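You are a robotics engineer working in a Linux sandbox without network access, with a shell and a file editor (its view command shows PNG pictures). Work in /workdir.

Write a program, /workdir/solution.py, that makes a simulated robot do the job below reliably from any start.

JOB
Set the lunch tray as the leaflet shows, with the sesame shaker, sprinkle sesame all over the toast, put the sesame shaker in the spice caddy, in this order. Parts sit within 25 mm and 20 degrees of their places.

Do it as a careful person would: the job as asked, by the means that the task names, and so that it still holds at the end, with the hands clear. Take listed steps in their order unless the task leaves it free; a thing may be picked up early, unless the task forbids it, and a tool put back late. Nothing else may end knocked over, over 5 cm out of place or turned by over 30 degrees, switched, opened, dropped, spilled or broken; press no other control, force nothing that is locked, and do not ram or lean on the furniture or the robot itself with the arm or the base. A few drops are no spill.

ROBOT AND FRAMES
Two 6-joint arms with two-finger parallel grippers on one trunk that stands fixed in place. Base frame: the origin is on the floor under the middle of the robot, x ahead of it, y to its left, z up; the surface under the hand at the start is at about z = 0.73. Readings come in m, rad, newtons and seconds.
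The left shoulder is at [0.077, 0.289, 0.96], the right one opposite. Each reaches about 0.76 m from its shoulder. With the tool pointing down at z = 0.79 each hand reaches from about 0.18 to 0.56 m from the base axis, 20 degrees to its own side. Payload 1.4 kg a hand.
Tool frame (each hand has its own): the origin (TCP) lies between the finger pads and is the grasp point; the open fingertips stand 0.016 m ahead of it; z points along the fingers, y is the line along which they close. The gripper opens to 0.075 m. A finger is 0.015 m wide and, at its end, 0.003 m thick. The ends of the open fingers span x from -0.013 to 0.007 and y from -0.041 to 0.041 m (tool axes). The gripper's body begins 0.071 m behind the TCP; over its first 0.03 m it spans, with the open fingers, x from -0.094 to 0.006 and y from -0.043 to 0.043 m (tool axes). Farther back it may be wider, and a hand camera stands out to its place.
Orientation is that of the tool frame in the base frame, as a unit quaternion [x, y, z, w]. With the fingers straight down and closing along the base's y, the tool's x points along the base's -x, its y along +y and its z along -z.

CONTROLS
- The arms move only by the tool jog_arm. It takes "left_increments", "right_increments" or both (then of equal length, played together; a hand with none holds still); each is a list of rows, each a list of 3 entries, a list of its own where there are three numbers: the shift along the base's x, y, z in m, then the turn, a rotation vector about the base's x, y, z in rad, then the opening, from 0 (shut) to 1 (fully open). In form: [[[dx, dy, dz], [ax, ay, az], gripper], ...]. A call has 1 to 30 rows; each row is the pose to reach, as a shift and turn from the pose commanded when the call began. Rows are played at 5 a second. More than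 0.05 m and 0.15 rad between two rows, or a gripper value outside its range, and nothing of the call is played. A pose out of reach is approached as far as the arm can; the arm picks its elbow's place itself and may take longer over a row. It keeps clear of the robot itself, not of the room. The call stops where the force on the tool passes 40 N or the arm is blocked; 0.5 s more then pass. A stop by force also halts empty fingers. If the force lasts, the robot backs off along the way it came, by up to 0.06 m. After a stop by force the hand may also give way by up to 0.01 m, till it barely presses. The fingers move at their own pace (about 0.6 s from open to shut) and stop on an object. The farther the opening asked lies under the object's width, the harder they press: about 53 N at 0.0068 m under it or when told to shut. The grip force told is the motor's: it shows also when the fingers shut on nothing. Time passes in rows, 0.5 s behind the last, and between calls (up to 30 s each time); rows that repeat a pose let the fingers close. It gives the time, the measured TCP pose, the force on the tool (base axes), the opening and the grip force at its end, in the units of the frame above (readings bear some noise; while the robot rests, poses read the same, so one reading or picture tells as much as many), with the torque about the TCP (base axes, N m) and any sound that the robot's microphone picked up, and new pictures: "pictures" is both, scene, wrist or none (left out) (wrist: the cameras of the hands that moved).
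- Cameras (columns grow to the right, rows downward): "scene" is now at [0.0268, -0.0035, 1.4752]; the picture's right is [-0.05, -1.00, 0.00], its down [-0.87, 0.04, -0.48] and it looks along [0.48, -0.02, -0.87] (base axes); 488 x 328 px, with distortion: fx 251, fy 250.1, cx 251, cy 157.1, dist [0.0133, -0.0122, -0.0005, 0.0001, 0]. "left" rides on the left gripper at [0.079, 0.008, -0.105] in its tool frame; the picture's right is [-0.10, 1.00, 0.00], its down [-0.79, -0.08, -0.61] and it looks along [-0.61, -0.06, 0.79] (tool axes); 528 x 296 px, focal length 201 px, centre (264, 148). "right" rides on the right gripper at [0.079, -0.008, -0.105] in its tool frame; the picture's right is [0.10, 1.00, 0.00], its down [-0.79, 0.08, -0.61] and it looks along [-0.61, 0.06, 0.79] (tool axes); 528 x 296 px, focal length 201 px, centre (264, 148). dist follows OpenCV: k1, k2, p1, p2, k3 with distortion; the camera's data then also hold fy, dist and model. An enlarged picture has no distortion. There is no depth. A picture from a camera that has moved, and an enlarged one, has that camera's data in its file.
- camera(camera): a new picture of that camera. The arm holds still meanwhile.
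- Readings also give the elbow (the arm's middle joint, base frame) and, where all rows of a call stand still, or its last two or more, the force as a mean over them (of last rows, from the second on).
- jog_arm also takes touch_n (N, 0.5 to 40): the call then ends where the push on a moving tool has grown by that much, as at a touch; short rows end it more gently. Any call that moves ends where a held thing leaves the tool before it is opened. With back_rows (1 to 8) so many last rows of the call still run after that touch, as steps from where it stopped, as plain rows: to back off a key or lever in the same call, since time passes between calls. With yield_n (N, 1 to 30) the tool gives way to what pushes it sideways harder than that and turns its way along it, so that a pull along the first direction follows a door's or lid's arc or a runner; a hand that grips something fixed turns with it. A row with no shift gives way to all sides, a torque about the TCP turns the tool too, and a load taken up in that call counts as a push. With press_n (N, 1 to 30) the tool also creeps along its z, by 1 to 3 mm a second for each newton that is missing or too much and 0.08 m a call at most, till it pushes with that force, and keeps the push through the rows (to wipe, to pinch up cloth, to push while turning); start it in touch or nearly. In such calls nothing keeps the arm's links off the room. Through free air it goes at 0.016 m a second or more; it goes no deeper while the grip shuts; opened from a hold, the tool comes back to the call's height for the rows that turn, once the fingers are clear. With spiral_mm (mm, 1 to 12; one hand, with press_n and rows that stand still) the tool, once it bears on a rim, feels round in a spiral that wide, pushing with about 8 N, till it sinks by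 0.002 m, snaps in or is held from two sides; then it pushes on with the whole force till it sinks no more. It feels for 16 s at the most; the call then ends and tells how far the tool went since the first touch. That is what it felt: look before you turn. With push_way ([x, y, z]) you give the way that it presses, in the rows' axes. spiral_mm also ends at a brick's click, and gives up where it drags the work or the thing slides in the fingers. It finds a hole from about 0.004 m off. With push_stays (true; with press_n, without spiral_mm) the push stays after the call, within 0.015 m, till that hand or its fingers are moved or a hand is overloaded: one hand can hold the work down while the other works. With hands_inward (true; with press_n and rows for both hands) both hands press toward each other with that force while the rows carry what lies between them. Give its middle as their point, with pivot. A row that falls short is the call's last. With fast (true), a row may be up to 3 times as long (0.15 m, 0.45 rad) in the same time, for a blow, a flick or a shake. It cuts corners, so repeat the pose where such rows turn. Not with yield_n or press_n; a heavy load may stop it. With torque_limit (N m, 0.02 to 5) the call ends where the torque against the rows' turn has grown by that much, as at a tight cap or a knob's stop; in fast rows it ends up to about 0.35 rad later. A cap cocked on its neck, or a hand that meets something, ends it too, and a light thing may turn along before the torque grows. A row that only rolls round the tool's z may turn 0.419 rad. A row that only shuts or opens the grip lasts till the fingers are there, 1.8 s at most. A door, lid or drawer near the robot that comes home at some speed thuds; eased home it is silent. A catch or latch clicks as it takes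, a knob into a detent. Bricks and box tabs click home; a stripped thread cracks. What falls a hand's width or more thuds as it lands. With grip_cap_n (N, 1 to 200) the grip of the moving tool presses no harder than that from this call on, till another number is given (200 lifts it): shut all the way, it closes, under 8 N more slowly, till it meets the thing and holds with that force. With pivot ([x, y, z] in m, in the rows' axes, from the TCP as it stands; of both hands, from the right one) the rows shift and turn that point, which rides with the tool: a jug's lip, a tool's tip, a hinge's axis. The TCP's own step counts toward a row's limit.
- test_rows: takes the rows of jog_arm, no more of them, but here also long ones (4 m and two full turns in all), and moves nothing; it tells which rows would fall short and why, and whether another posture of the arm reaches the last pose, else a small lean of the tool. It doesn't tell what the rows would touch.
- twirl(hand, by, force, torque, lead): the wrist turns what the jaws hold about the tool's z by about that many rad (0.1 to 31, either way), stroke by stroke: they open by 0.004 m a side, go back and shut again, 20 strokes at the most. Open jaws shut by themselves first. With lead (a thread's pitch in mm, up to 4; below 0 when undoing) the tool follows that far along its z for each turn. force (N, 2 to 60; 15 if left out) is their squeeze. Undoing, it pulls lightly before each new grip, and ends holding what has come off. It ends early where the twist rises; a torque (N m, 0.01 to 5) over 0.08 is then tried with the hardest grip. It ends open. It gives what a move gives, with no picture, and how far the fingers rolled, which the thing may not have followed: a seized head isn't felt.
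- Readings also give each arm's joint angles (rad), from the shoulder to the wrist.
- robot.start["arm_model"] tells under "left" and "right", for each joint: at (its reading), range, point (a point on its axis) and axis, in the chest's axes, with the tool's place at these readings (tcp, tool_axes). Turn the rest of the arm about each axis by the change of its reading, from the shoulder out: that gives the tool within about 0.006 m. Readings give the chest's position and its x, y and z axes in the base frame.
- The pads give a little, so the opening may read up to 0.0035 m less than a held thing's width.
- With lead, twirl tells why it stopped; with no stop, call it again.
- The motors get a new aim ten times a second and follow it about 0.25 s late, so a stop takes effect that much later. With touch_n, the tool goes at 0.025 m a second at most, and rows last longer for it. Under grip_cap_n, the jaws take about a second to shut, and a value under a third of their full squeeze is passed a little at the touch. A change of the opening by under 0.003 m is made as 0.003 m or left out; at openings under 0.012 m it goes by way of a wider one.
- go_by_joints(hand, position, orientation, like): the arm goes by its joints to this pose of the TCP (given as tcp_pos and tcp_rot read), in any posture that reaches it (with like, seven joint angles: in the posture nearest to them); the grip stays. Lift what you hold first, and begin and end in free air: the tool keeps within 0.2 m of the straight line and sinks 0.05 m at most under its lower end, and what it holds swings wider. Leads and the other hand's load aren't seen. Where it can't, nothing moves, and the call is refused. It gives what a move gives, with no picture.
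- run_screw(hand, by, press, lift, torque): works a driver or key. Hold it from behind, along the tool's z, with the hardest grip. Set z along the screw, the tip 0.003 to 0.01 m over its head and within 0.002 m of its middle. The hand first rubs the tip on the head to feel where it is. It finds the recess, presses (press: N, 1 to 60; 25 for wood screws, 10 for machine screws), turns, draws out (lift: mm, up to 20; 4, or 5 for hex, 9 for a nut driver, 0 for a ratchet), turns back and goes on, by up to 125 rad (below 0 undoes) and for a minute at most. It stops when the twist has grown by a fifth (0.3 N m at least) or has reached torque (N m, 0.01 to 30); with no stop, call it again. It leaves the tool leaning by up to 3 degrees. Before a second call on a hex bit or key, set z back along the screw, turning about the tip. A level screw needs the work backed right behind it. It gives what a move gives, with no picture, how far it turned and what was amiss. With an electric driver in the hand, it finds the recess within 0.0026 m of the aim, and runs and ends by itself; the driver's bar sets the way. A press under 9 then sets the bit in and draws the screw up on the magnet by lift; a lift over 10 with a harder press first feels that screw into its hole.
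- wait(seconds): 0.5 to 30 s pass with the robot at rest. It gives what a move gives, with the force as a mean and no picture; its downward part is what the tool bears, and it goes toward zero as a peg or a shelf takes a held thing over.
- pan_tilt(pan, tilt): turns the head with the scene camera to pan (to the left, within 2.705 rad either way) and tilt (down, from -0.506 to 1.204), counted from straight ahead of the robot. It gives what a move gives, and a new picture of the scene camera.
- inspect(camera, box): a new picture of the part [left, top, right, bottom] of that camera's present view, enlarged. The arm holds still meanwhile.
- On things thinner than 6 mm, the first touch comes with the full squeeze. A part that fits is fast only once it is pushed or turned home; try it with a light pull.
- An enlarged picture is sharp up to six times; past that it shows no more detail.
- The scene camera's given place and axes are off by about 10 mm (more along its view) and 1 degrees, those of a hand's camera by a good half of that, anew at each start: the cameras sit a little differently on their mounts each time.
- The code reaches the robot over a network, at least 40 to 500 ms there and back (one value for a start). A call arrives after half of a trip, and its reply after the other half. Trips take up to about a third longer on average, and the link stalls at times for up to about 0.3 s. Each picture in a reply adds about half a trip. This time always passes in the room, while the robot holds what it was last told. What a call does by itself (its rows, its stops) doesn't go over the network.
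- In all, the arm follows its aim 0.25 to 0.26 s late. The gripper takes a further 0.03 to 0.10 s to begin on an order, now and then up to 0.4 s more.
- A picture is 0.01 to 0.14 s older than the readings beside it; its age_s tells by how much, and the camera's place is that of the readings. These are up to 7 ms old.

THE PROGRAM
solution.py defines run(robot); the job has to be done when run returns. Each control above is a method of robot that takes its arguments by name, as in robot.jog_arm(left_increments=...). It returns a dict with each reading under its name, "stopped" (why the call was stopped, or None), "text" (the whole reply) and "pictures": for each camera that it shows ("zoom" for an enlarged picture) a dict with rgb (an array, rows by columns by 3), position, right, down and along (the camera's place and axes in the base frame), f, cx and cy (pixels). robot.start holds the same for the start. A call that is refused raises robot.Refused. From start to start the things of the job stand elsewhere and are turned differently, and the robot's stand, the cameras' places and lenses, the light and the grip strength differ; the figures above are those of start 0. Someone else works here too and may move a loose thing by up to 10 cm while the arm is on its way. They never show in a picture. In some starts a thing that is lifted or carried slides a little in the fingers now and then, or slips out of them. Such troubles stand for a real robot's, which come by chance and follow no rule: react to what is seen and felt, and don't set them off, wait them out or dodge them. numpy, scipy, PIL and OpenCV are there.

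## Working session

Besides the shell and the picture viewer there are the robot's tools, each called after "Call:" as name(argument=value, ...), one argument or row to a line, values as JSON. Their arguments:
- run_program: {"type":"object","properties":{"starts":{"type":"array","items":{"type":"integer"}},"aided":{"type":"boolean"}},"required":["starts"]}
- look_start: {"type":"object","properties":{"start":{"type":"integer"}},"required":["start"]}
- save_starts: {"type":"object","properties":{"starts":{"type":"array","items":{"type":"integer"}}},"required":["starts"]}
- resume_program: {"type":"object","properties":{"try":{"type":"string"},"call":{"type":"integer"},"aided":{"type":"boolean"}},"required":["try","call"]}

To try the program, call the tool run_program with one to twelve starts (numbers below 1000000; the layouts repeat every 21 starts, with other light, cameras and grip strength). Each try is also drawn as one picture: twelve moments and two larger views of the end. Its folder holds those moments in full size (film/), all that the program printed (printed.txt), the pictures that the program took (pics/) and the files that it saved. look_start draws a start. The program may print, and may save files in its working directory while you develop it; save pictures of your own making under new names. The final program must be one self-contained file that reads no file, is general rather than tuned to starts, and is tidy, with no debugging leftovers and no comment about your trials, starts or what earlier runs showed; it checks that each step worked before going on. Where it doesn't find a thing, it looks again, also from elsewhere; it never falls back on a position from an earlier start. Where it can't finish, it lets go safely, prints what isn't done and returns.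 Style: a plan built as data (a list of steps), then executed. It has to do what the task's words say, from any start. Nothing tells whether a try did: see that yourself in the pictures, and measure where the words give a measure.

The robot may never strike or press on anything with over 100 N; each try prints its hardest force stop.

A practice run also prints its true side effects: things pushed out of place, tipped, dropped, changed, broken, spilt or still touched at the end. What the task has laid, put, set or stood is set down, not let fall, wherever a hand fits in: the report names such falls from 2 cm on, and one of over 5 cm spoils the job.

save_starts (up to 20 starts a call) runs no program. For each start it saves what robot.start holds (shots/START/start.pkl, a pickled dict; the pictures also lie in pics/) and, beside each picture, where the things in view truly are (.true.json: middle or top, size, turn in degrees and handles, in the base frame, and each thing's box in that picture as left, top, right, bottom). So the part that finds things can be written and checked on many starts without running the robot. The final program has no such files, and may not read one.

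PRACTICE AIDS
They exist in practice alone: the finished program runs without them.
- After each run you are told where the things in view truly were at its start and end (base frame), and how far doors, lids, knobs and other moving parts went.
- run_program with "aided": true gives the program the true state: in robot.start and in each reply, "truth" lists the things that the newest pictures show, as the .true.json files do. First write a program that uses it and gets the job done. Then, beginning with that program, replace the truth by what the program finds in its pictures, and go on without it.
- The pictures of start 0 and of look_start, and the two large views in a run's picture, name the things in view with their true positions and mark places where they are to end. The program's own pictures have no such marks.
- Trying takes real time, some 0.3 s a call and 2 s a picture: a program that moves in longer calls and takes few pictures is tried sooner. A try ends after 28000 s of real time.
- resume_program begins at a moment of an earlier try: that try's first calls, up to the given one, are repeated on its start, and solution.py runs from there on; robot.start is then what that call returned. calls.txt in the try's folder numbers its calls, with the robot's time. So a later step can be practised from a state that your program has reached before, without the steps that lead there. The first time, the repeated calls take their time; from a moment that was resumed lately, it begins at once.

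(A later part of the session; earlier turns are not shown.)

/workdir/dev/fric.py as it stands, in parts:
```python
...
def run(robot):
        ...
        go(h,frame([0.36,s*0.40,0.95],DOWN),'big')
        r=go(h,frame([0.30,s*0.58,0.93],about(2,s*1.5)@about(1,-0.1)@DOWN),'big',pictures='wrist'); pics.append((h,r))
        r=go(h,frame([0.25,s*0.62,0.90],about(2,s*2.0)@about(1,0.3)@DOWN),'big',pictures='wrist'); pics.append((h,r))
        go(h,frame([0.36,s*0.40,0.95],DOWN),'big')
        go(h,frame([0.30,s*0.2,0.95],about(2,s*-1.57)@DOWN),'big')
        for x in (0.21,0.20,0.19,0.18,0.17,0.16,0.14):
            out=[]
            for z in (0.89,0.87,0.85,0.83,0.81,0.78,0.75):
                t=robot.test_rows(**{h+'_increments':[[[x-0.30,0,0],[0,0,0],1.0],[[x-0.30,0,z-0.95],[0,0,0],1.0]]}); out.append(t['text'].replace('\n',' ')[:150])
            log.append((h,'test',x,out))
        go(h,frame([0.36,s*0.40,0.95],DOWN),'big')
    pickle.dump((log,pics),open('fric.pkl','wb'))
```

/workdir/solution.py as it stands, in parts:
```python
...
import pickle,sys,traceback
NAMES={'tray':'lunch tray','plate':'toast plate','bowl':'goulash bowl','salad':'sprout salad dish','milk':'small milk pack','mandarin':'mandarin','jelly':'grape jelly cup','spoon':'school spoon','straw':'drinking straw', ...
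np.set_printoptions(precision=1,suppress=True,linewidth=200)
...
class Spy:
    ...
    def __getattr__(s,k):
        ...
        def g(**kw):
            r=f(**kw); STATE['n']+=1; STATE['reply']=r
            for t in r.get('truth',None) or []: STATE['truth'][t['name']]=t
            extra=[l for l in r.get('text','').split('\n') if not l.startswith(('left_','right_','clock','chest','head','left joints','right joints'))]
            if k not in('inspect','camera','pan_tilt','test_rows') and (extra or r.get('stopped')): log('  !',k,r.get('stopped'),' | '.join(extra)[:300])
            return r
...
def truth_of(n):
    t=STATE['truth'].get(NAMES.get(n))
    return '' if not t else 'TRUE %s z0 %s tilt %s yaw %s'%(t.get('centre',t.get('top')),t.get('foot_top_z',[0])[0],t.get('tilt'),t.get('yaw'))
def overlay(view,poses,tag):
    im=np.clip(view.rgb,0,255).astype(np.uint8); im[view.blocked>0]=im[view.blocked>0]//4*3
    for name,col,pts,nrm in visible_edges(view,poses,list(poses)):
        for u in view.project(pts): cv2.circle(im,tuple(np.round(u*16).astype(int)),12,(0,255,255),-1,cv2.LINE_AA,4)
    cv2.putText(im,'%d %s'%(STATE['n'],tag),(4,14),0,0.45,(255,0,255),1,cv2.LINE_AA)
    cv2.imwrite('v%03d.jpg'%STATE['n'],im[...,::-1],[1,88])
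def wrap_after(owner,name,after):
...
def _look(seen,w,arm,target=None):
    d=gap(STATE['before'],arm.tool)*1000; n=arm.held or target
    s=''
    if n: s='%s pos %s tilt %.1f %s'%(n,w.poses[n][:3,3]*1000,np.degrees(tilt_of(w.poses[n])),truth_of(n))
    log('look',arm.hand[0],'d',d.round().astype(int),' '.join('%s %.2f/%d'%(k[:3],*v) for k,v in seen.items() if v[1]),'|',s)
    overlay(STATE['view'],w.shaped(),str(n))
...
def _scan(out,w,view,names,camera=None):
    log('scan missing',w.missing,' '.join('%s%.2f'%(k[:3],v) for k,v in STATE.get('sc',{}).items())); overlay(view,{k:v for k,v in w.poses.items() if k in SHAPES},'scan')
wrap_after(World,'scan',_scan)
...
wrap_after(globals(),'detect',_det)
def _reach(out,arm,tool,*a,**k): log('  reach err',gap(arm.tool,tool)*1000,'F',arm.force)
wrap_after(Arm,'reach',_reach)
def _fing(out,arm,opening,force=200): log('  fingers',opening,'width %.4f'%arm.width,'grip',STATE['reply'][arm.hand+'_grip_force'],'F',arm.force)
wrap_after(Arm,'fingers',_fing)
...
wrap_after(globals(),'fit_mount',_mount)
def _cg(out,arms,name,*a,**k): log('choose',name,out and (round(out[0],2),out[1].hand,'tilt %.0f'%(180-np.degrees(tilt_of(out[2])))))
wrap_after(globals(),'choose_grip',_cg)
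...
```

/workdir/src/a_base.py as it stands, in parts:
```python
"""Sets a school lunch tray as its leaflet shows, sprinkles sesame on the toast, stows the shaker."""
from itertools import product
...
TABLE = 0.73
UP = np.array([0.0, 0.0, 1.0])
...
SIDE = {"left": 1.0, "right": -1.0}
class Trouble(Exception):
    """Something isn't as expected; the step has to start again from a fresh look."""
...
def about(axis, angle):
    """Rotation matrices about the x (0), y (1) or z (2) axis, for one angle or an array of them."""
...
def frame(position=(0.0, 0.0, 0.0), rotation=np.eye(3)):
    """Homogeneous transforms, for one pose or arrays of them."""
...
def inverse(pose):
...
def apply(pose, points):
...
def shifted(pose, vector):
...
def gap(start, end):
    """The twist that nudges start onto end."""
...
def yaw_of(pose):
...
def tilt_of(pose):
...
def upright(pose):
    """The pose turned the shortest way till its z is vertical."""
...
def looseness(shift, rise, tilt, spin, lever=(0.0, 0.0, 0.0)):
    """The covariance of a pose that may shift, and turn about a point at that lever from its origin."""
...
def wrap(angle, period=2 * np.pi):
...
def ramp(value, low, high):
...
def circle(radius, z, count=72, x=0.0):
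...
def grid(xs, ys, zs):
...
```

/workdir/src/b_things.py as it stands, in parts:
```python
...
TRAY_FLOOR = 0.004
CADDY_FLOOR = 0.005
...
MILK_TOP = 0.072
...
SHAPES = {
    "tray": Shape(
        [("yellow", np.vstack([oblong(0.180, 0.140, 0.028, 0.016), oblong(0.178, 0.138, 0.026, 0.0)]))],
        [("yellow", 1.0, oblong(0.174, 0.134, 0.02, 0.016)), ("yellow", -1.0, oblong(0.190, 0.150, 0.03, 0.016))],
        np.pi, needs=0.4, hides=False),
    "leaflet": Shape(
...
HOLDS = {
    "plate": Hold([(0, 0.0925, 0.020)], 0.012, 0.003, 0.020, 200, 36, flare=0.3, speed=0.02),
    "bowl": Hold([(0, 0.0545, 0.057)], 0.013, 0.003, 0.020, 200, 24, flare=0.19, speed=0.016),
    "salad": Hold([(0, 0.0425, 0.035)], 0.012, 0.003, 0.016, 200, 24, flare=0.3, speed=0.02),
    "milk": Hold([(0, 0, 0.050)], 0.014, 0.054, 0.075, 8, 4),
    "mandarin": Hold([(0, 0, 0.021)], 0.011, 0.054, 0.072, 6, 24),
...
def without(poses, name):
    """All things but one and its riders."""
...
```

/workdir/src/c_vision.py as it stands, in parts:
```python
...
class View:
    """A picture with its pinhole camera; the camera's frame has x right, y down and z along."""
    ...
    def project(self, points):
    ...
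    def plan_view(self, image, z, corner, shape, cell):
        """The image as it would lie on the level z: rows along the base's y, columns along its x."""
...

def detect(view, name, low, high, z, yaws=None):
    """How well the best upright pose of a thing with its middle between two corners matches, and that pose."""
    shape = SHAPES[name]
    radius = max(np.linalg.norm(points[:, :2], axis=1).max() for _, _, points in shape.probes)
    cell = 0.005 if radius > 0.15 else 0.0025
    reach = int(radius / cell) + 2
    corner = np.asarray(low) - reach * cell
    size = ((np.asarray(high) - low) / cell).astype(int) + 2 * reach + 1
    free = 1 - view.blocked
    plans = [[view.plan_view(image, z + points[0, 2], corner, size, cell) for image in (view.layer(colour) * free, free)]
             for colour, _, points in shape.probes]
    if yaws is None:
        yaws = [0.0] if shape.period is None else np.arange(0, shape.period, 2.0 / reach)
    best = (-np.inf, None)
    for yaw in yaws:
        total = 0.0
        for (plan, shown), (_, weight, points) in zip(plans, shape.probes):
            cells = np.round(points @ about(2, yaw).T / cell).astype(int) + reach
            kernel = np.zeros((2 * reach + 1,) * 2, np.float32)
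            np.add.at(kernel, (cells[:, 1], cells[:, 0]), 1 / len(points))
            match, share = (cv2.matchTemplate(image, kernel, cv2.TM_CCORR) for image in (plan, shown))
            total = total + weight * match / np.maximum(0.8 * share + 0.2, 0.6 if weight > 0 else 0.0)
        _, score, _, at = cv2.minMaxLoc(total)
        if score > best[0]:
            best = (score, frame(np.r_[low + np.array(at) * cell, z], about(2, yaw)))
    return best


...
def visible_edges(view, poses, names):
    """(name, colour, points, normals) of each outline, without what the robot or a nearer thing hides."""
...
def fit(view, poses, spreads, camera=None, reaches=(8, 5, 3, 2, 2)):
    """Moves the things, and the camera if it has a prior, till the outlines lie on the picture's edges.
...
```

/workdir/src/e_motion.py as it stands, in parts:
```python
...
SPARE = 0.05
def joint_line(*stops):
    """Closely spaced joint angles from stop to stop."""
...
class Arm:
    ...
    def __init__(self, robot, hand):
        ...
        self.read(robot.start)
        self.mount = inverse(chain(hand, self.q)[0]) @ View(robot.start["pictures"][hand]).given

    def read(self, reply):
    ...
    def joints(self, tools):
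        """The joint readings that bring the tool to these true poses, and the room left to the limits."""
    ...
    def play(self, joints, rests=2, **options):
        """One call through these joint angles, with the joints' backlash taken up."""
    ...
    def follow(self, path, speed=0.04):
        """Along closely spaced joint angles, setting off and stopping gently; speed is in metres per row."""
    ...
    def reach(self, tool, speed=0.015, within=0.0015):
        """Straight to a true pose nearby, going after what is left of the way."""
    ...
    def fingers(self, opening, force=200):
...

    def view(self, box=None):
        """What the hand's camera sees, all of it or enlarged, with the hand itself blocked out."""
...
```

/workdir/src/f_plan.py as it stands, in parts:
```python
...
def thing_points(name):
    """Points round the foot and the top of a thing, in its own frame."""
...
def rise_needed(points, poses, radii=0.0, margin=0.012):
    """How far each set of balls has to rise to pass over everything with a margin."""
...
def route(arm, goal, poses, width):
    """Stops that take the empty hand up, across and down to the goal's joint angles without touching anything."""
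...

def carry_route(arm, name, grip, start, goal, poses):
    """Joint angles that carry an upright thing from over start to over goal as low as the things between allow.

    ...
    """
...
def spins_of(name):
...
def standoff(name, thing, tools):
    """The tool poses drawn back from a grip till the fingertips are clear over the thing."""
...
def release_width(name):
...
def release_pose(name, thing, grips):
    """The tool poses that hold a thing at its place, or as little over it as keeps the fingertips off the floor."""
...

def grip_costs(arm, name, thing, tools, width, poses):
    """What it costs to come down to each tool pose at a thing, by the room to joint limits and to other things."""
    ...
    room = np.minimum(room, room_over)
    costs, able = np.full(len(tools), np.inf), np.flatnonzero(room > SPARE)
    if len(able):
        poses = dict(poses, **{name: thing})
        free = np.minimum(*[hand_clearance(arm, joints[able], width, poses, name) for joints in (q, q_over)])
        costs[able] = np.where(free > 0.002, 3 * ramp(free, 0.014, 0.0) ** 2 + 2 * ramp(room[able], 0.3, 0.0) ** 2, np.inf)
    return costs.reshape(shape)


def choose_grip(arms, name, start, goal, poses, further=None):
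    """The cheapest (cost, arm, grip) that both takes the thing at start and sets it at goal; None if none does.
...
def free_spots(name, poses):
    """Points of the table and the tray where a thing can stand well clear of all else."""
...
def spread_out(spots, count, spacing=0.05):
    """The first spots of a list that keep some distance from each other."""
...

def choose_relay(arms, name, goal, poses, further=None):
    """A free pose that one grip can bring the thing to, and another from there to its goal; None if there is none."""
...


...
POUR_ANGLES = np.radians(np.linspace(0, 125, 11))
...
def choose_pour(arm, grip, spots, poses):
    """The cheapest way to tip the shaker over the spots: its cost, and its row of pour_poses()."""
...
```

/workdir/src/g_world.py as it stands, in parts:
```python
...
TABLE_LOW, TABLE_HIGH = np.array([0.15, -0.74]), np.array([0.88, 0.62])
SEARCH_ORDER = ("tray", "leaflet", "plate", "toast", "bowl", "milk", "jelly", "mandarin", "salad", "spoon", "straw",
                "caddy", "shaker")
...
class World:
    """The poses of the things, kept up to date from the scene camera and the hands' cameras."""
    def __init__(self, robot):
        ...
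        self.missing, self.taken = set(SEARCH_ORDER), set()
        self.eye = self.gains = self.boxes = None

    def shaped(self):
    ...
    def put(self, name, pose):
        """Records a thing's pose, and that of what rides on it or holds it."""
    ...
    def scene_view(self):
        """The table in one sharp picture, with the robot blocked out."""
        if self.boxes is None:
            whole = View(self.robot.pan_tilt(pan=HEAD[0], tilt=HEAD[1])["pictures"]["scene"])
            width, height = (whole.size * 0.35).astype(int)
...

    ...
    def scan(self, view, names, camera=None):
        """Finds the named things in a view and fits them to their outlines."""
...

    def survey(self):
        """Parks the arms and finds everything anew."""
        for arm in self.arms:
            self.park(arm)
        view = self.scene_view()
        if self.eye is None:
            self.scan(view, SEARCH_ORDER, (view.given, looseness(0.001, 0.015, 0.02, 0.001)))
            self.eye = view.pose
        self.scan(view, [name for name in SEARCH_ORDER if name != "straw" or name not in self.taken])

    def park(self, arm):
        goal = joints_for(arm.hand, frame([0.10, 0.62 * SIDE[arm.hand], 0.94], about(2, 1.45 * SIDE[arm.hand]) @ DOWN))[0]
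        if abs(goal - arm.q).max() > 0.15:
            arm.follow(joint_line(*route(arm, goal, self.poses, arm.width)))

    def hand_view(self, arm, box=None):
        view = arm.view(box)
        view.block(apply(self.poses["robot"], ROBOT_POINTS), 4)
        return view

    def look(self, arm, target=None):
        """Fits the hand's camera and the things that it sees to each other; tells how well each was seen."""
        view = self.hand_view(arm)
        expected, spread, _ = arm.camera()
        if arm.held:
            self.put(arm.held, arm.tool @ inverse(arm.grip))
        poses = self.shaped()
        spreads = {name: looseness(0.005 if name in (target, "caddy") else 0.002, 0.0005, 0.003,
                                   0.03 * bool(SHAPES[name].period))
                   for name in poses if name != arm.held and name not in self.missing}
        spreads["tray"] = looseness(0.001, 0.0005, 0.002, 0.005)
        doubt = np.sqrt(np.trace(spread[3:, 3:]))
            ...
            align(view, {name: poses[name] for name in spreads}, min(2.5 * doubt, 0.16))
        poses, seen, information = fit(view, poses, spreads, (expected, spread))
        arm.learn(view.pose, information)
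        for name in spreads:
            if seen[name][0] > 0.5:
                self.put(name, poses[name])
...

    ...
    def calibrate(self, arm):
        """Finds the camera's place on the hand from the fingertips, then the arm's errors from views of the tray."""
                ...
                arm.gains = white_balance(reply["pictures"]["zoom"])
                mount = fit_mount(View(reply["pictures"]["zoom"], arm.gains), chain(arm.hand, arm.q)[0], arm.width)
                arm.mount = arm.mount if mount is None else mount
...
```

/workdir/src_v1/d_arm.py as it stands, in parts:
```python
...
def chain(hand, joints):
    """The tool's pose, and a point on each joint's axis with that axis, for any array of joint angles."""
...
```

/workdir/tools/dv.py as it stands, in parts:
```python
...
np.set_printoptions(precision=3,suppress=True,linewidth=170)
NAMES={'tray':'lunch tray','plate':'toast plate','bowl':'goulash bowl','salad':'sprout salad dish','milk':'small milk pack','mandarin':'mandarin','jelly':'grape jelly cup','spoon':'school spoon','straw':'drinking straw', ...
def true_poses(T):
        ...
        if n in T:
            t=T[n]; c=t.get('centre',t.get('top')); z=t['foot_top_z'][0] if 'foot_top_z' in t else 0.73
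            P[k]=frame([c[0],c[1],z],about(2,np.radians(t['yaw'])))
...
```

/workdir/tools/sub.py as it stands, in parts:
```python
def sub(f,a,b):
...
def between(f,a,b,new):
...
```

```bash
cd /workdir; cat > src/h_job.py <<'E'


# ---------------------------------------------------------------- handling things

def take(world, arm, name, grip):
    """Comes down on a thing, looking on the way, grips it and lifts it clear."""
    hold = HOLDS[name]

    def over():
        return standoff(name, world.poses[name], world.poses[name] @ grip)

    stops = route(arm, arm.joints(over())[0], world.poses, hold.opening)
    arm.opening = hold.opening
    arm.follow(joint_line(*stops[:-1]))
    world.look(arm, name)
    arm.reach(over(), 0.03, 0.003)
    world.look(arm, name)
    arm.reach(over(), within=0.002)
    arm.reach(world.poses[name] @ grip)
    arm.fingers(0.0, hold.force)
    if not max(hold.width - 0.007, 0.4 * hold.width) < arm.width < hold.width + 0.006:
        arm.fingers(hold.opening)
        raise Trouble(f"the fingers didn't close on the {name}")
    arm.held, arm.grip = name, inverse(world.poses[name]) @ arm.tool
    world.taken.add(name)
    start = world.poses[name]
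    rise = rise_needed(apply(start, thing_points(name))[None], without(world.poses, name))[0]
    hover(world, arm, lambda: shifted(start, max(rise, 0.012) * UP))


def hover(world, arm, goal, anchor=None):
    """Brings the held thing to a pose nearby, and corrects that till the camera sees it there and level."""
    points = thing_points(arm.held)
    for _ in range(4):
        arm.reach(goal() @ arm.grip, 0.008, 0.002)
        world.look(arm, anchor)
        if abs(apply(world.poses[arm.held], points) - apply(goal(), points)).max() < 0.004:
            return


def carry(world, arm, goal):
    """Brings the held thing over a goal; returns the turn about its axis that suits there, or None if none does."""
    name, start = arm.held, upright(arm.tool @ inverse(arm.grip))
    others, spins = without(world.poses, name), spins_of(name)
    costs = grip_costs(arm, name, goal, release_pose(name, goal, spins @ arm.grip), release_width(name), others, 0.0)
    costs += [0.15 * abs(wrap(yaw_of(goal @ spin) - yaw_of(start))) for spin in spins]
    for k in np.argsort(costs)[:np.isfinite(costs).sum()]:
        if travel(world, arm, goal @ spins[k]):
            return spins[k]
    return None


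def travel(world, arm, goal):
    """Carries the held thing upright to just over a pose, if there is a way."""
    start = shifted(upright(arm.tool @ inverse(arm.grip)), -0.012 * UP)
    way = carry_route(arm, arm.held, arm.grip, start, goal, without(world.poses, arm.held))
    if way:
        arm.follow(joint_line(arm.q, way[1][0]), 0.01)
        arm.follow(way[1], HOLDS[arm.held].speed)
        world.put(arm.held, arm.tool @ inverse(arm.grip))
    return bool(way)


def set_down(world, arm, goal, anchor=None):
    """Lowers the held thing from over its goal, looking on the way, and lets it go."""
    name = arm.held
    world.look(arm, anchor)
    height = world.poses[name][2, 3] - goal()[2, 3]
    for stop in (height, 0.02) if height > 0.04 else (height,):
        hover(world, arm, lambda: shifted(goal(), max(stop, 0.012) * UP), anchor)
    tool = release_pose(name, goal(), arm.grip)
    arm.reach(shifted(tool, 0.004 * UP), 0.008)
    arm.follow(joint_line(arm.q, arm.joints(shifted(tool, -0.0015 * UP))[0]), 0.004)
    let_go(world, arm, goal())


def let_go(world, arm, pose):
    name, arm.held = arm.held, None
    arm.fingers(max(arm.width + 0.011, 0.013))
    world.put(name, pose)
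    arm.follow(joint_line(arm.q, arm.joints(standoff(name, pose, arm.tool))[0]), 0.012)


def hold_aside(world, arm):
    """Brings the held thing over a free spot on the arm's own side, and returns its pose on that spot."""
    spots = free_spots(arm.held, world.poses)
    spots = spots[np.argsort(np.linalg.norm(spots[:, :2] - [0.3, 0.45 * SIDE[arm.hand]], axis=1))]
    for spot, turned in product(spread_out(spots, 40), (0.0, -0.6, 0.6)):
        pose = frame(spot, about(2, yaw_of(arm.tool @ inverse(arm.grip)) + turned))
        spin = carry(world, arm, pose)
        if spin is not None:
            return pose @ spin
    raise Trouble(f"no free spot for the {arm.held}")


def set_aside(world, arm):
    pose = hold_aside(world, arm)
    set_down(world, arm, lambda: pose)


def fetch(world, name, goal, further=None):
    """The arm that holds a thing with a grip that suits its goal; a thing that has none is moved to where it has."""
    for _ in range(5):
        for arm in world.arms:
            if arm.held == name:
                return arm
        world.require(name)
        choice, relay = choose_grip(world.arms, name, world.poses[name], goal(), world.poses, further), None
        if choice is None and name != "straw":
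            relay = choose_relay(world.arms, name, goal(), world.poses, further)
            choice = relay is not None and choose_grip(world.arms, name, world.poses[name], relay, world.poses)
        if not choice:
            break
        _, arm, grip = choice
        if not arm.calibrated:
            world.calibrate(arm)
            world.park(arm)
            continue
        take(world, arm, name, grip)
        if relay is not None:
            spin = carry(world, arm, relay)
            if spin is None:
                raise Trouble(f"no way to carry the {name}")
            set_down(world, arm, lambda: relay @ spin)
            world.survey()
    raise Trouble(f"no grip for the {name}")


def bring(world, step, further=None):
    """Holds a step's thing over its place; returns the arm and that place's pose as a function."""
    world.require(step.anchor)

    def goal():
        return world.poses[step.anchor] @ frame(step.place)

    for _ in range(2):
        arm = fetch(world, step.thing, goal, further)
        spin = carry(world, arm, goal())
        if spin is not None:
            return arm, lambda: goal() @ spin
        if step.thing != "straw":
            set_aside(world, arm)
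            world.survey()
    raise Trouble(f"no way to carry the {step.thing}")


def set_thing(world, step):
    arm, goal = bring(world, step)
    set_down(world, arm, goal, step.anchor)


# ---------------------------------------------------------------- the straw

def aim_straw(world, arm, touching=False):
    """Fits the straw and the milk in an enlarged picture; returns how far the tip is beside the hole."""
    view = world.hand_view(arm, arm.box_round(apply(world.poses["milk"], [0, 0, MILK_TOP]), 130))
    straw = arm.tool @ inverse(arm.grip)
    if touching:
        straw[2, 3] = world.poses["milk"][2, 3] + MILK_TOP
    spreads = {"milk": looseness(0.003, 0.0005, 0.003, 0.02),
               "straw": looseness(0.0005, 0.0004, 0.03, 0.0, arm.tool[:3, 3] - straw[:3, 3])}
    poses, seen, _ = fit(view, {"milk": world.poses["milk"], "straw": straw}, spreads, reaches=(24, 16, 10, 6, 4, 3))
    if min(seen["milk"][0], seen["straw"][0]) < 0.3:
        raise Trouble("the straw and its hole aren't both seen")
    world.poses.update(poses)
    arm.grip = inverse(poses["straw"]) @ arm.tool
    return np.linalg.norm((poses["straw"] - poses["milk"])[:2, 3])


def stick_in(world, step):
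    """Aims the straw at the hole, feels whether it goes in, and slides it to the bottom."""
    arm, goal = bring(world, step, sight_cost)

    def tool(height):
        return shifted(goal(), (MILK_TOP - step.place[2] + height) * UP) @ arm.grip

    world.look(arm, step.anchor)
    hover(world, arm, lambda: tool(0.014) @ inverse(arm.grip), step.anchor)
    for _ in range(5):
        for _ in range(4):
            arm.reach(tool(0.004), 0.005, 0.0006)
            if aim_straw(world, arm) < 0.0006:
                break
        arm.follow(joint_line(arm.q, arm.joints(tool(-0.012))[0]), 0.003)
        if arm.tool[2, 3] < tool(-0.007)[2, 3]:
            arm.reach(goal() @ arm.grip, 0.008, 0.003)
            return let_go(world, arm, goal())
        aim_straw(world, arm, touching=True)
        arm.follow(joint_line(arm.q, arm.joints(shifted(arm.tool, 0.016 * UP))[0]), 0.005)
    raise Trouble("the straw doesn't find the hole")


# ---------------------------------------------------------------- the sesame

TOAST_SPOTS = grid([-0.035, 0.0, 0.035], [-0.033, 0.0, 0.033], [0.022])[[0, 1, 2, 5, 4, 3, 6, 7, 8]]
SHAKE = 0.045


def sprinkle(world, step):
    """Tips the shaker over the toast and shakes it over each spot that is still bare."""
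    world.require(step.anchor)
    spots = apply(world.poses[step.anchor], TOAST_SPOTS[world.bare_spots()])
    arm = fetch(world, step.thing, lambda: world.poses[step.thing] if "caddy" not in world.poses else
                world.poses["caddy"] @ frame([0, 0, CADDY_FLOOR]),
                lambda arm, grip: choose_pour(arm, grip, spots, world.poses)[0])
    cost, shakers = choose_pour(arm, arm.grip, spots, world.poses)
    if not np.isfinite(cost) or not travel(world, arm, shifted(shakers[0], -0.012 * UP)):
        set_aside(world, arm)
        raise Trouble("the shaker can't be tipped over the toast with this grip")
    world.look(arm, "plate")
    tipping = arm.joints(shakers[:len(POUR_ANGLES)] @ arm.grip)[0]
    arm.follow(tipping, 0.03)
    try:
        for shaker in shakers[len(POUR_ANGLES):]:
            low, high = (arm.joints(shifted(shaker, -back * shaker[:3, 2]) @ arm.grip)[0] for back in (0.0, SHAKE))
            arm.follow(joint_line(arm.q, low), 0.02)
            arm.play([high, low] * 2, fast=True)
        world.rounds += 1
    finally:
        if arm.held:
            arm.follow(tipping[::-1], 0.03)
    world.look(arm)
    hold_aside(world, arm)


# ---------------------------------------------------------------- the job

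class Step(NamedTuple):
    """What is done with a thing, and its place in the frame of an anchor; the tray's x is the leaflet's right."""
    act: Callable
    thing: str
    anchor: str
    place: tuple = (0.0, 0.0, 0.0)


PLAN = [
    Step(set_thing, "plate", "tray", (-0.072, -0.031, TRAY_FLOOR)),
    Step(set_thing, "bowl", "tray", (0.106, -0.025, TRAY_FLOOR)),
    Step(set_thing, "salad", "tray", (0.025, 0.082, TRAY_FLOOR)),
    Step(set_thing, "milk", "tray", (0.135, 0.089, TRAY_FLOOR)),
    Step(stick_in, "straw", "milk", (0.0, 0.0, 0.003)),
    Step(set_thing, "mandarin", "tray", (-0.134, 0.097, TRAY_FLOOR)),
    Step(set_thing, "jelly", "tray", (-0.062, 0.099, TRAY_FLOOR)),
    Step(set_thing, "spoon", "tray", (0.086, -0.107, TRAY_FLOOR)),
    Step(sprinkle, "shaker", "toast"),
    Step(set_thing, "shaker", "caddy", (0.0, 0.0, CADDY_FLOOR)),
]
TRIES = 5


def is_done(world, step):
    """Whether the latest pictures show a step's result."""
    if step.act is sprinkle:
        return world.rounds > 2 or not world.bare_spots().any()
    if world.missing & {step.thing, step.anchor} or any(arm.held == step.thing for arm in world.arms):
        return False
    off = inverse(world.poses[step.anchor] @ frame(step.place)) @ world.poses[step.thing]
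    period = SHAPES[step.thing].period
    return np.linalg.norm(off[:2, 3]) < 0.016 and (not period or abs(wrap(yaw_of(off), period)) < np.radians(13))


def run(robot):
    world, tries = World(robot), dict.fromkeys(PLAN, 0)
    while True:
        world.survey()
        left = [step for step in PLAN if not is_done(world, step)]
        if not left or tries[left[0]] == TRIES:
            break
        step = left[0]
        tries[step] += 1
        try:
            for arm in world.arms:
                if arm.held not in (None, step.thing):
                    set_aside(world, arm)
            step.act(world, step)
        except Trouble as trouble:
            print(f"{step.thing}: {trouble}")
            for arm in world.arms:
                if arm.held:
                    hold_aside(world, arm)
    for arm in world.arms:
        if arm.held:
            set_aside(world, arm)
        world.park(arm)
    for step in left:
        print(f"Not done: {step.act.__name__} {step.thing}, {step.anchor}")
E
cat > /tmp/e3.py <<'E'
exec(open('/workdir/tools/sub.py').read())
f='src/f_plan.py'
sub(f,'def grip_costs(arm, name, thing, tools, width, poses):','def grip_costs(arm, name, thing, tools, width, poses, spare=SPARE):')
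sub(f,'np.flatnonzero(room > SPARE)\n    if len(able):\n        poses = dict','np.flatnonzero(room > spare)\n    if len(able):\n        poses = dict')
sub(f,'np.where(free > 0.002, 3 * ramp(free','np.where(free > 0.1 * spare - 0.003, 3 * ramp(free')
sub('src/e_motion.py','''    def view(self, box=None):''','''    def box_round(self, point, width):
        """The part of the hand's picture, that many pixels wide, that shows a point."""
        self.lens.pose = self.tool @ self.mount
        half = self.lens.size * width / self.lens.size[0] / 2
        middle = np.clip(self.lens.project(point), half, self.lens.size - half)
        return np.r_[middle - half, middle + half].astype(int).tolist()

    def view(self, box=None):''')
sub('src/e_motion.py','''        self.mount = inverse(chain(hand, self.q)[0]) @ View(robot.start["pictures"][hand]).given''','''        self.lens = View(robot.start["pictures"][hand])
        self.mount = inverse(chain(hand, self.q)[0]) @ self.lens.given''')
g='src/g_world.py'
sub(g,'''        self.eye = self.gains = self.boxes = None
''','''        self.eye = self.gains = self.boxes = self.lens = None
        self.rounds = 0
''')
sub(g,'''            whole = View(self.robot.pan_tilt''','''            whole = self.lens = View(self.robot.pan_tilt''')
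between(g,'    def survey','    def park','''    def survey(self):
        """Parks the empty hands and finds everything anew."""
        for arm in self.arms:
            if not arm.held:
                self.park(arm)
        view = self.scene_view()
        if self.eye is None:
            self.scan(view, SEARCH_ORDER, (view.given, looseness(0.001, 0.015, 0.02, 0.001)))
            self.eye = self.lens.pose = view.pose
        self.scan(view, [name for name in SEARCH_ORDER if name not in [arm.held for arm in self.arms]])

    def require(self, name):
        """Makes sure that a thing has been found, with the hands' cameras if the scene camera doesn't show it."""
        if name in self.missing:
            raise Trouble(f"the {name} isn't found")

    def bare_spots(self):
        """Which of the toast's spots show too few seeds."""
        if not self.rounds:
            return np.ones(len(TOAST_SPOTS), bool)
        toast, cell = self.poses["toast"], 0.0006
        middle = self.lens.project(toast[:3, 3] + 0.02 * UP)
        box = np.r_[middle - [51, 34], middle + [51, 34]].astype(int).tolist()
        view = View(self.robot.inspect(camera="scene", box=box)["pictures"]["zoom"], self.gains, self.eye)
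        corner = toast[:2, 3] - 0.1
        plan = view.plan_view(view.rgb, toast[2, 3] + 0.02, corner, (334, 334), cell)
        seeds = specks(plan) * cell + corner
        counts = np.array([np.sum(np.linalg.norm(seeds - spot[:2], axis=1) < 0.017) for spot in apply(toast, TOAST_SPOTS)])
        return counts < 15

''')
sub(g,'''        poses, seen, information = fit(view, poses, spreads, (expected, spread))
''','''        poses, seen, information = fit(view, poses, spreads, (expected, spread))
        if target in seen and seen[target][1] > 10 and seen[target][0] < 0.3:
            raise Trouble(f"the {target} isn't where it was")
''')
sub(g,"looseness(0.005 if name in (target, \"caddy\") else","looseness(0.005 if name in (target, \"caddy\") else")
sub('src/c_vision.py','''def detect(view''','''def specks(plan):
    """Where a picture of the toast shows small spots that are darker or bluer than what is round them."""
    smooth = cv2.GaussianBlur(plan, (0, 0), 0.8)
    ground = cv2.medianBlur(np.clip(smooth, 0, 255).astype(np.uint8), 13).astype(np.float32)
    contrast = np.maximum(ground[..., 0] - smooth[..., 0], smooth[..., 2] - ground[..., 2]) / (ground[..., 0] + 10)
    return np.argwhere((contrast > 0.1) & (contrast == cv2.dilate(contrast, np.ones((3, 3)))))[:, ::-1]


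def detect(view''')
E
python3 /tmp/e3.py; cat > dev/log.py <<'E'

# ---- dev logging (not part of the final program)
import pickle,sys,traceback,time
NAMES={'tray':'lunch tray','plate':'toast plate','bowl':'goulash bowl','salad':'sprout salad dish','milk':'small milk pack','mandarin':'mandarin','jelly':'grape jelly cup','spoon':'school spoon','straw':'drinking straw','shaker':'sesame shaker','caddy':'caddy','toast':'honey toast'}
np.set_printoptions(precision=1,suppress=True,linewidth=200)
LOG=open('log.txt','w'); STATE={'n':0,'truth':{},'pic':0,'clock':0}
def log(*a): print('[%d]'%STATE['n'],*a,file=LOG,flush=True)
def _tr(r):
    for t in r.get('truth',None) or []:
        old=STATE['truth'].get(t['name']); STATE['truth'][t['name']]=t
        if old and t['name']!='honey toast' and NAMES.get(STATE.get('last'))!=t['name']:
            a,b=(np.array(x.get('centre',x.get('top'))) for x in (old,t))
            if np.linalg.norm(a-b)>0.005: log('  MOVED',t['name'],a*1000,'->',b*1000,'tilt',t.get('tilt'),'yaw',old.get('yaw'),t.get('yaw'))
class Spy:
    def __init__(s,robot):
        s.r=robot; s.start=robot.start; s.Refused=robot.Refused; _tr(robot.start)
    def __getattr__(s,k):
        f=getattr(s.r,k)
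        def g(**kw):
            r=f(**kw); STATE['n']+=1; STATE['reply']=r; _tr(r)
            for h in SIDE:
                if h+'_force' in r: STATE[h]=np.array(r[h+'_force'])
            extra=[l for l in r.get('text','').split('\n') if not l.startswith(('left_','right_','clock','chest','head','left joints','right joints'))]
            if k not in('inspect','camera','pan_tilt','test_rows') and (extra or r.get('stopped')): log('  !',k,r.get('stopped'),' | '.join(extra)[:300])
            return r
        return g
def truth_of(n):
    t=STATE['truth'].get(NAMES.get(n))
    return '' if not t else 'TRUE %s z0 %s tilt %s yaw %s'%(t.get('centre',t.get('top')),t.get('foot_top_z',[0])[0],t.get('tilt'),t.get('yaw'))
def overlay(view,poses,tag):
    im=np.clip(view.rgb,0,255).astype(np.uint8); im[view.blocked>0]=im[view.blocked>0]//4*3
    for name,col,pts,nrm in visible_edges(view,poses,list(poses)):
        for u in view.project(pts): cv2.circle(im,tuple(np.round(u*16).astype(int)),12,(0,255,255),-1,cv2.LINE_AA,4)
    cv2.putText(im,'%d %s'%(STATE['n'],tag),(4,28),0,0.45,(255,0,255),1,cv2.LINE_AA)
    cv2.imwrite('v%03d.jpg'%STATE['n'],im[...,::-1],[1,88])
def wrap_after(owner,name,after,before=None):
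    f=getattr(owner,name) if not isinstance(owner,dict) else owner[name]
    def g(*a,**k):
        if before: before(*a,**k)
        out=f(*a,**k)
        if after: after(out,*a,**k)
        return out
    if isinstance(owner,dict): owner[name]=g
    else: setattr(owner,name,g)
G=globals()
def _ti(self,*a): Exception.__init__(self,*a); log('TROUBLE',*a)
Trouble.__init__=_ti
def _hv(out,w,arm,box=None): STATE['view']=out; STATE['before']=arm.tool; STATE['fits']=[]
wrap_after(World,'hand_view',_hv)
def _fit(out,*a,**k): STATE.setdefault('fits',[]).append(out)
wrap_after(G,'fit',_fit)
_look0=World.look
def _look(w,arm,target=None):
    try: return _look0(w,arm,target)
    finally:
        d=gap(STATE['before'],arm.tool)*1000; n=arm.held or target; s=''; seen={}
        for f in STATE['fits']: seen.update(f[1])
        if n in w.poses: s='%s pos %s tilt %.1f %s'%(n,w.poses[n][:3,3]*1000,np.degrees(tilt_of(w.poses[n])),truth_of(n))
        log('look',arm.hand[0],target,'d',d.round().astype(int),' '.join('%s %.2f/%d'%(k[:3],*v) for k,v in seen.items() if v[1]),'|',s)
        overlay(STATE['view'],w.shaped(),str(n))
World.look=_look
_aim0=aim_straw
def aim_straw(w,arm,touching=False):
    try: return _aim0(w,arm,touching)
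    finally:
        P,seen,_=STATE['fits'][-1]; overlay(STATE['view'],P,'aim')
        log('aim',touching,' '.join('%s %.2f/%d'%(k[:3],*v) for k,v in seen.items()),'tip',(P['straw']-P['milk'])[:3,3]*1000,'tilt %.1f'%np.degrees(tilt_of(P['straw'])),truth_of('straw'),truth_of('milk'))
def _scan(out,w,view,names,camera=None):
    log('scan missing',w.missing or '',' '.join('%s%.2f'%(k[:3],v) for k,v in STATE.pop('sc',{}).items())); overlay(view,{k:v for k,v in w.poses.items() if k in SHAPES},'scan')
wrap_after(World,'scan',_scan)
def _det(out,view,name,*a,**k): STATE.setdefault('sc',{})[name]=out[0]
wrap_after(G,'detect',_det)
def _reach(out,arm,tool,*a,**k):
    e=gap(arm.tool,tool)*1000
    if np.linalg.norm(e[:3])>2.5 or abs(STATE[arm.hand]).max()>7: log('  reach err',e,'F',STATE[arm.hand])
wrap_after(Arm,'reach',_reach)
def _fing(out,arm,opening,force=200): log('  fingers %.3f'%opening,'width %.4f'%arm.width,'grip',STATE['reply'][arm.hand+'_grip_force'],'F',STATE[arm.hand])
wrap_after(Arm,'fingers',_fing)
def _mount(out,view,tool,width): log('mount',None if out is None else gap(inverse(tool)@view.given,out)*1000)
wrap_after(G,'fit_mount',_mount)
def _take(w,arm,name,grip): STATE['last']=None; log('TAKE',name,arm.hand,'tilt %.0f'%(180-np.degrees(tilt_of(grip))),'at',grip[:3,3]*1000,'cpu %.0f'%time.process_time())
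wrap_after(G,'take',None,_take)
def _hov(w,arm,*a,**k): STATE['last']=arm.held
wrap_after(G,'hover',None,_hov)
wrap_after(G,'choose_relay',lambda out,*a,**k: log('RELAY',None if out is None else out[:3,3]*1000))
wrap_after(G,'carry_route',lambda out,*a,**k: STATE.__setitem__('way',out))
wrap_after(G,'travel',lambda out,w,arm,g: out and log('  travel heights',(STATE['way'][2]-TABLE)*1000,'cost %.2f'%STATE['way'][0]))
def _specks(out,plan):
    im=np.clip(plan,0,255).astype(np.uint8); raw=im.copy()
    for u in out: im[u[1],u[0]]=(0,255,255)
    cv2.imwrite('t%03d.png'%STATE['n'],np.hstack([raw,im])[...,::-1]); log('specks',len(out))
wrap_after(G,'specks',_specks)
wrap_after(World,'bare_spots',lambda out,w: w.rounds and log('bare',out.astype(int)))
_run0=run
def run(robot):
    try: _run0(Spy(robot))
    except Exception: print(traceback.format_exc()[-600:])
    log('END cpu %.0f'%time.process_time())
    T=STATE['truth']
    if 'lunch tray' in T:
        t=T['lunch tray']; y=np.radians(t['yaw']); y=np.radians(-125)+wrap(y+np.radians(125),np.pi); tr=frame(t['centre'],about(2,y))
        log('FINAL',' '.join('%s%s'%(s.thing[:3],((apply(inverse(tr),T[NAMES[s.thing]]['centre'])-s.place)[:2]*1000).round().astype(int)) for s in PLAN if s.anchor=='tray'))
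E
tools/build.sh dev/log.py
```

```text
1671 solution.py
```

Call:
run_program(
  starts=[0,1],
  aided=true,
)

```text
start 0: the program ran to its end; ended at 438 s after 229 calls; force stops 0; side effects: none; picture: runs/015_start0/film.png
truly, at the start (base frame, m): lunch tray middle [0.417, -0.001, 0.738], turned -80.0 degrees; toast plate middle [0.366, 0.338, 0.74], turned -78.0 degrees; goulash bowl middle [0.3, -0.295, 0.758], turned -89.0 degrees; sprout salad dish middle [0.428, -0.292, 0.747], turned -99.0 degrees; small milk pack middle [0.253, -0.449, 0.766], turned -90.0 degrees; mandarin middle [0.439, -0.428, 0.75], turned 102.0 degrees; grape jelly cup middle [0.451, -0.569, 0.747], turned -43.0 degrees; school spoon middle [0.532, -0.384, 0.746], turned -102.0 degrees; drinking straw middle [0.583, -0.26, 0.797], turned -108.0 degrees; sesame shaker middle [0.607, 0.265, 0.773], turned 20.0 degrees; honey toast middle [0.367, 0.338, 0.743]; caddy top [0.589, 0.389, 0.735], turned -86.0 degrees; spoon rest middle [0.533, -0.377, 0.736], turned -102.0 degrees
truly, at the end (base frame, m): lunch tray middle [0.417, -0.001, 0.738], turned -80.0 degrees; toast plate middle [0.374, 0.061, 0.744], turned -57.0 degrees; goulash bowl middle [0.414, -0.11, 0.762], turned -99.0 degrees; sprout salad dish middle [0.499, -0.012, 0.751], turned -106.0 degrees; small milk pack middle [0.527, -0.114, 0.77], turned -80.0 degrees; mandarin middle [0.439, -0.428, 0.75], turned 102.0 degrees; grape jelly cup middle [0.451, -0.569, 0.747], turned -43.0 degrees; school spoon middle [0.532, -0.384, 0.746], turned -102.0 degrees; drinking straw middle [0.526, -0.114, 0.799], turned -120.0 degrees; sesame shaker middle [0.607, 0.265, 0.773], turned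 20.0 degrees; honey toast middle [0.373, 0.06, 0.747]; caddy top [0.589, 0.389, 0.735], turned -86.0 degrees
salad: the salad isn't where it was
straw: the straw isn't found
straw: the straw isn't found
straw: the straw isn't found
straw: the straw isn't found
Not done: stick_in straw, milk
Not done: set_thing mandarin, tray
Not done: set_thing jelly, tray
Not done: set_thing spoon, tray
Not done: sprinkle shaker, toast
Not done: set_thing shaker, caddy

start 1: the program ran to its end; ended at 385 s after 240 calls; force stops 0; side effects: ln straw broken; ln straw is still touched; picture: runs/015_start1/film.png
truly, at the start (base frame, m): lunch tray middle [0.356, 0.016, 0.738], turned 91.0 degrees; toast plate middle [0.295, 0.332, 0.74], turned -84.0 degrees; goulash bowl middle [0.277, -0.272, 0.758], turned 10.0 degrees; sprout salad dish middle [0.424, -0.232, 0.747], turned -94.0 degrees; small milk pack middle [0.283, -0.538, 0.766], turned -42.0 degrees; mandarin middle [0.266, -0.457, 0.75], turned 178.0 degrees; grape jelly cup middle [0.625, -0.389, 0.747], turned 27.0 degrees; school spoon middle [0.463, -0.371, 0.746], turned -95.0 degrees; drinking straw middle [0.603, -0.226, 0.797], turned -68.0 degrees; sesame shaker middle [0.517, 0.245, 0.773], turned -145.0 degrees; honey toast middle [0.296, 0.332, 0.743]; caddy top [0.478, 0.384, 0.735], turned -67.0 degrees; spice caddy middle [0.478, 0.384, 0.741], turned -67.0 degrees; spoon rest middle [0.463, -0.364, 0.736], turned -95.0 degrees; school lunch leaflet middle [0.71, 0.065, 0.863], turned -81.0 degrees; straw holder middle [0.603, -0.226, 0.747], turned -68.0 degrees
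truly, at the end (base frame, m): lunch tray middle [0.356, 0.016, 0.738], turned 91.0 degrees; toast plate middle [0.32, 0.087, 0.744], turned -82.0 degrees; goulash bowl middle [0.335, -0.09, 0.762], turned 7.0 degrees; sprout salad dish middle [0.44, -0.006, 0.751], turned -96.0 degrees; small milk pack middle [0.447, -0.113, 0.77], turned 3.0 degrees; mandarin middle [0.266, -0.457, 0.75], turned 178.0 degrees; grape jelly cup middle [0.625, -0.389, 0.747], turned 27.0 degrees; school spoon middle [0.463, -0.371, 0.746], turned -95.0 degrees; drinking straw middle [0.086, -0.626, 0.892], turned -129.0 degrees; sesame shaker middle [0.517, 0.245, 0.773], turned -145.0 degrees; honey toast middle [0.321, 0.087, 0.747]; caddy top [0.478, 0.384, 0.735], turned -67.0 degrees
straw: the straw slipped out of the fingers
straw: the straw isn't found
straw: the straw isn't found
straw: the straw isn't found
straw: the straw isn't found
Not done: stick_in straw, milk
Not done: set_thing mandarin, tray
Not done: set_thing jelly, tray
Not done: set_thing spoon, tray
Not done: sprinkle shaker, toast
Not done: set_thing shaker, caddy
```

```bash
cd /workdir; grep -v "^\[[0-9]*\] look" runs/015_start0/log.txt | cut -c1-230 | tail -42; grep -B4 "TROUBLE the salad" runs/015_start0/log.txt | cut -c1-230; echo; sed -n '/TAKE straw/,$p' runs/015_start1/log.txt | cut -c1-230 | head -30
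```

```text
[42]   fingers 0.013 width 0.0137 grip 0.0 F [ 0.1 -0.1  0. ]
[51] scan missing  tra0.97 lea1.00 pla0.98 toa0.80 bow0.77 mil0.85 jel0.88 man0.88 sal0.96 spo1.00 str0.85 cad0.88 sha0.62
[54] mount None
[57] mount [-10.3   4.7   8.4  -0.5  -1.   -1.1]
[62] TAKE bowl right tilt 11 at [ 38.2 -39.6  59.9] cpu 7
[70]   MOVED goulash bowl [ 300. -295.  758.] -> [ 303. -291.  759.] tilt 1 yaw -89.0 -95.0
[70]   fingers 0.000 width 0.0039 grip 53.0 F [-2.8  1.   2.2]
[78]   travel heights [18.9 27.7] cost 0.23
[86]   fingers 0.015 width 0.0148 grip 0.1 F [-0.4 -0.6  0.2]
[95] scan missing  tra0.93 lea1.00 pla0.97 toa0.80 bow0.76 mil0.85 jel0.88 man0.89 sal0.96 spo1.00 str0.85 cad0.88 sha0.60
[95] TAKE salad right tilt 17 at [ -1.  -43.7  38.8] cpu 9
[98]   MOVED sprout salad dish [ 428. -292.  747.] -> [ 359. -291.  747.] tilt 0 yaw -99.0 -97.0
[100] TROUBLE the salad isn't where it was
[107] scan missing  tra0.94 lea1.00 pla0.97 toa0.80 bow0.76 mil0.85 jel0.87 man0.90 sal0.97 spo1.00 str0.85 cad0.88 sha0.61
[107] TAKE salad right tilt 17 at [ -1.  -43.7  38.8] cpu 11
[114]   fingers 0.000 width 0.0035 grip 53.2 F [-0.5 -0.5  3.8]
[119]   travel heights [12.  49.1] cost 0.47
[127]   reach err [-1.7 -0.7 -2.5 -4.5  6.2 -0.3] F [ 1.6  1.  -2.8]
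[131]   fingers 0.014 width 0.0144 grip 0.1 F [-4.4 -1.   0. ]
[140] scan missing  tra0.90 lea1.00 pla0.98 toa0.80 bow0.74 mil0.85 jel0.86 man0.89 sal0.95 spo1.00 str0.85 cad0.88 sha0.59
[140] TAKE milk right tilt 0 at [ 0.  1. 52.] cpu 13
[147]   fingers 0.000 width 0.0526 grip 8.6 F [-0.6 -1.1  0.6]
[151]   travel heights [12.3 28. ] cost 0.25
[158]   fingers 0.064 width 0.0640 grip 0.0 F [-1.7 -0.3 -1.6]
[167] scan missing  tra0.79 lea1.00 pla0.98 toa0.80 bow0.75 mil0.81 jel0.86 man0.90 sal0.96 spo1.00 str0.85 cad0.88 sha0.60
[167] TAKE straw right tilt 24 at [ -2.5   0.7 111.2] cpu 15
[176]   fingers 0.000 width 0.0043 grip 5.7 F [-3.9  0.2 -0.3]
[183]   reach err [  2.7  -0.3   3.6   0.4 -11.8  -0.8] F [ 3.9  0.  -0.5]
[186]   travel heights [47. 88.] cost 0.49
[193] aim False mil 0.82/84 str 1.00/42 tip [ 0.3 -0.5 78. ] tilt 0.3 TRUE [0.529, -0.116, 0.874] z0 0.812 tilt 2 yaw -118.0 TRUE [0.526, -0.114, 0.77] z0 0.734 tilt 0 yaw -80.0
[196]   fingers 0.015 width 0.0152 grip 0.0 F [-2.3 -0.6  0.7]
[205] scan missing {'straw'} tra0.80 lea1.00 pla0.98 toa0.80 bow0.74 mil0.62 jel0.88 man0.89 sal0.95 spo1.00 str0.19 cad0.88 sha0.60
[205] TROUBLE the straw isn't found
[211] scan missing {'straw'} tra0.80 lea1.00 pla0.97 toa0.80 bow0.73 mil0.62 jel0.88 man0.90 sal0.95 spo1.00 str0.28 cad0.89 sha0.60
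[211] TROUBLE the straw isn't found
[217] scan missing {'straw'} tra0.80 lea1.00 pla0.97 toa0.80 bow0.74 mil0.62 jel0.88 man0.90 sal0.95 spo1.00 str0.29 cad0.88 sha0.59
[217] TROUBLE the straw isn't found
[223] scan missing {'straw'} tra0.80 lea1.00 pla0.97 toa0.80 bow0.74 mil0.62 jel0.88 man0.89 sal0.95 spo1.00 str0.28 cad0.88 sha0.59
[223] TROUBLE the straw isn't found
[229] scan missing {'straw'} tra0.80 lea0.99 pla0.97 toa0.80 bow0.74 mil0.62 jel0.88 man0.89 sal0.95 spo1.00 str0.28 cad0.88 sha0.61
[229] END cpu 22
[229] FINAL pla[ 3 -1] bow[1 3] sal[ 0 -3] mil[-5  0] man[ 558 -149] jel[ 627 -164] spo[311 154]
[95] scan missing  tra0.93 lea1.00 pla0.97 toa0.80 bow0.76 mil0.85 jel0.88 man0.89 sal0.96 spo1.00 str0.85 cad0.88 sha0.60
[95] TAKE salad right tilt 17 at [ -1.  -43.7  38.8] cpu 9
[97] look r salad d [-3  2  1 15  4  5] tra 0.44/36 pla 1.00/30 bow 0.56/54 jel 0.67/15 man 1.00/33 sal 1.00/44 spo 0.97/35 cad 0.67/24 sha 1.00/16 | salad pos [ 402.2 -298.2  730. ] tilt 0.0 TRUE [0.428, -0.292, 0.747] z0 0.73 ti
[98]   MOVED sprout salad dish [ 428. -292.  747.] -> [ 359. -291.  747.] tilt 0 yaw -99.0 -97.0
[100] TROUBLE the salad isn't where it was

[171] TAKE straw right tilt 34 at [ -3.    0.8 110.8] cpu 14
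[174] look r straw d [ 1  0  1  0 -3  2] jel 0.89/45 str 0.97/32 | straw pos [ 612.6 -239.6  735. ] tilt 0.0 TRUE [0.603, -0.226, 0.797] z0 0.735 tilt 0 yaw -68.0
[177] look r straw d [0 0 0 0 0 0] jel 0.92/49 str 0.89/38 | straw pos [ 611.1 -239.6  735. ] tilt 0.0 TRUE [0.603, -0.226, 0.797] z0 0.735 tilt 0 yaw -68.0
[183]   fingers 0.000 width 0.0041 grip 5.1 F [-3.1 -1.8 -0.1]
[185] look r None d [0 1 0 1 0 1] jel 0.90/49 str 1.00/42 | straw pos [ 614.5 -241.2  775.6] tilt 1.3 TRUE [0.604, -0.225, 0.837] z0 0.774 tilt 1 yaw -64.0
[187]   travel heights [47. 88.] cost 0.50
[188] look r milk d [ 0  0  1 -1 -4  0] tra 0.73/11 mil 1.00/38 jel 0.70/33 sal 1.00/8 spo 0.98/54 str 1.00/42 | straw pos [ 463.4 -130.3  821.3] tilt 1.0 TRUE [0.453, -0.117, 0.884] z0 0.821 tilt 2 yaw -63.0
[190] look r milk d [0 0 0 0 0 1] tra 0.91/11 mil 1.00/38 jel 0.70/33 sal 1.00/12 spo 0.96/56 str 1.00/42 | straw pos [ 461.1 -128.5  819.5] tilt 0.4 TRUE [0.451, -0.115, 0.882] z0 0.819 tilt 3 yaw -63.0
[194] aim False mil 1.00/99 str 1.00/47 tip [ 2.6  2.3 76.1] tilt 0.6 TRUE [0.455, -0.114, 0.873] z0 0.81 tilt 2 yaw -64.0 TRUE [0.45, -0.115, 0.77] z0 0.734 tilt 0 yaw 1.0
[198] aim False mil 1.00/101 str 1.00/47 tip [ 0.1 -0.8 74.1] tilt 0.5 TRUE [0.452, -0.116, 0.871] z0 0.809 tilt 3 yaw -64.0 TRUE [0.45, -0.115, 0.77] z0 0.734 tilt 0 yaw 1.0
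[202] aim False mil 1.00/101 str 1.00/47 tip [ 0.1  0.6 76.3] tilt 0.4 TRUE [0.452, -0.115, 0.873] z0 0.811 tilt 3 yaw -64.0 TRUE [0.45, -0.115, 0.77] z0 0.734 tilt 0 yaw 1.0
[205]   reach err [-2.5 -0.5 -1.1 -2.2  7.6  1.6] F [-2.7 -2.2 -0.2]
[206] aim False mil 1.00/98 str 1.00/47 tip [ 3.3  1.7 77.2] tilt 0.1 TRUE [0.455, -0.114, 0.875] z0 0.812 tilt 2 yaw -64.0 TRUE [0.45, -0.115, 0.77] z0 0.734 tilt 0 yaw 1.0
[208] TROUBLE the straw slipped out of the fingers
[209]   MOVED small milk pack [ 451. -116.  770.] -> [ 447. -113.  770.] tilt 0 yaw 1.0 3.0
[216] scan missing {'straw'} tra0.78 lea1.00 pla0.92 toa0.73 bow0.78 mil0.87 jel0.84 man0.95 sal0.95 spo1.00 str0.00 cad0.88 sha0.58
[216] TROUBLE the straw isn't found
[222] scan missing {'straw'} tra0.78 lea1.00 pla0.92 toa0.73 bow0.78 mil0.88 jel0.84 man0.95 sal0.97 spo1.00 str0.00 cad0.88 sha0.58
[222] TROUBLE the straw isn't found
[228] scan missing {'straw'} tra0.79 lea1.00 pla0.92 toa0.73 bow0.78 mil0.87 jel0.84 man0.95 sal0.97 spo1.00 str0.00 cad0.88 sha0.57
[228] TROUBLE the straw isn't found
[234] scan missing {'straw'} tra0.79 lea1.00 pla0.92 toa0.73 bow0.78 mil0.87 jel0.84 man0.95 sal0.97 spo1.00 str0.00 cad0.88 sha0.57
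[234] TROUBLE the straw isn't found
[240] scan missing {'straw'} tra0.78 lea1.00 pla0.92 toa0.73 bow0.78 mil0.87 jel0.84 man0.95 sal0.97 spo1.00 str0.00 cad0.87 sha0.58
[240] END cpu 22
[240] FINAL pla[ 0 -4] bow[0 2] sal[-2  2] mil[-4  0] man[ 605 -195] jel[472 163] spo[303 207]
```

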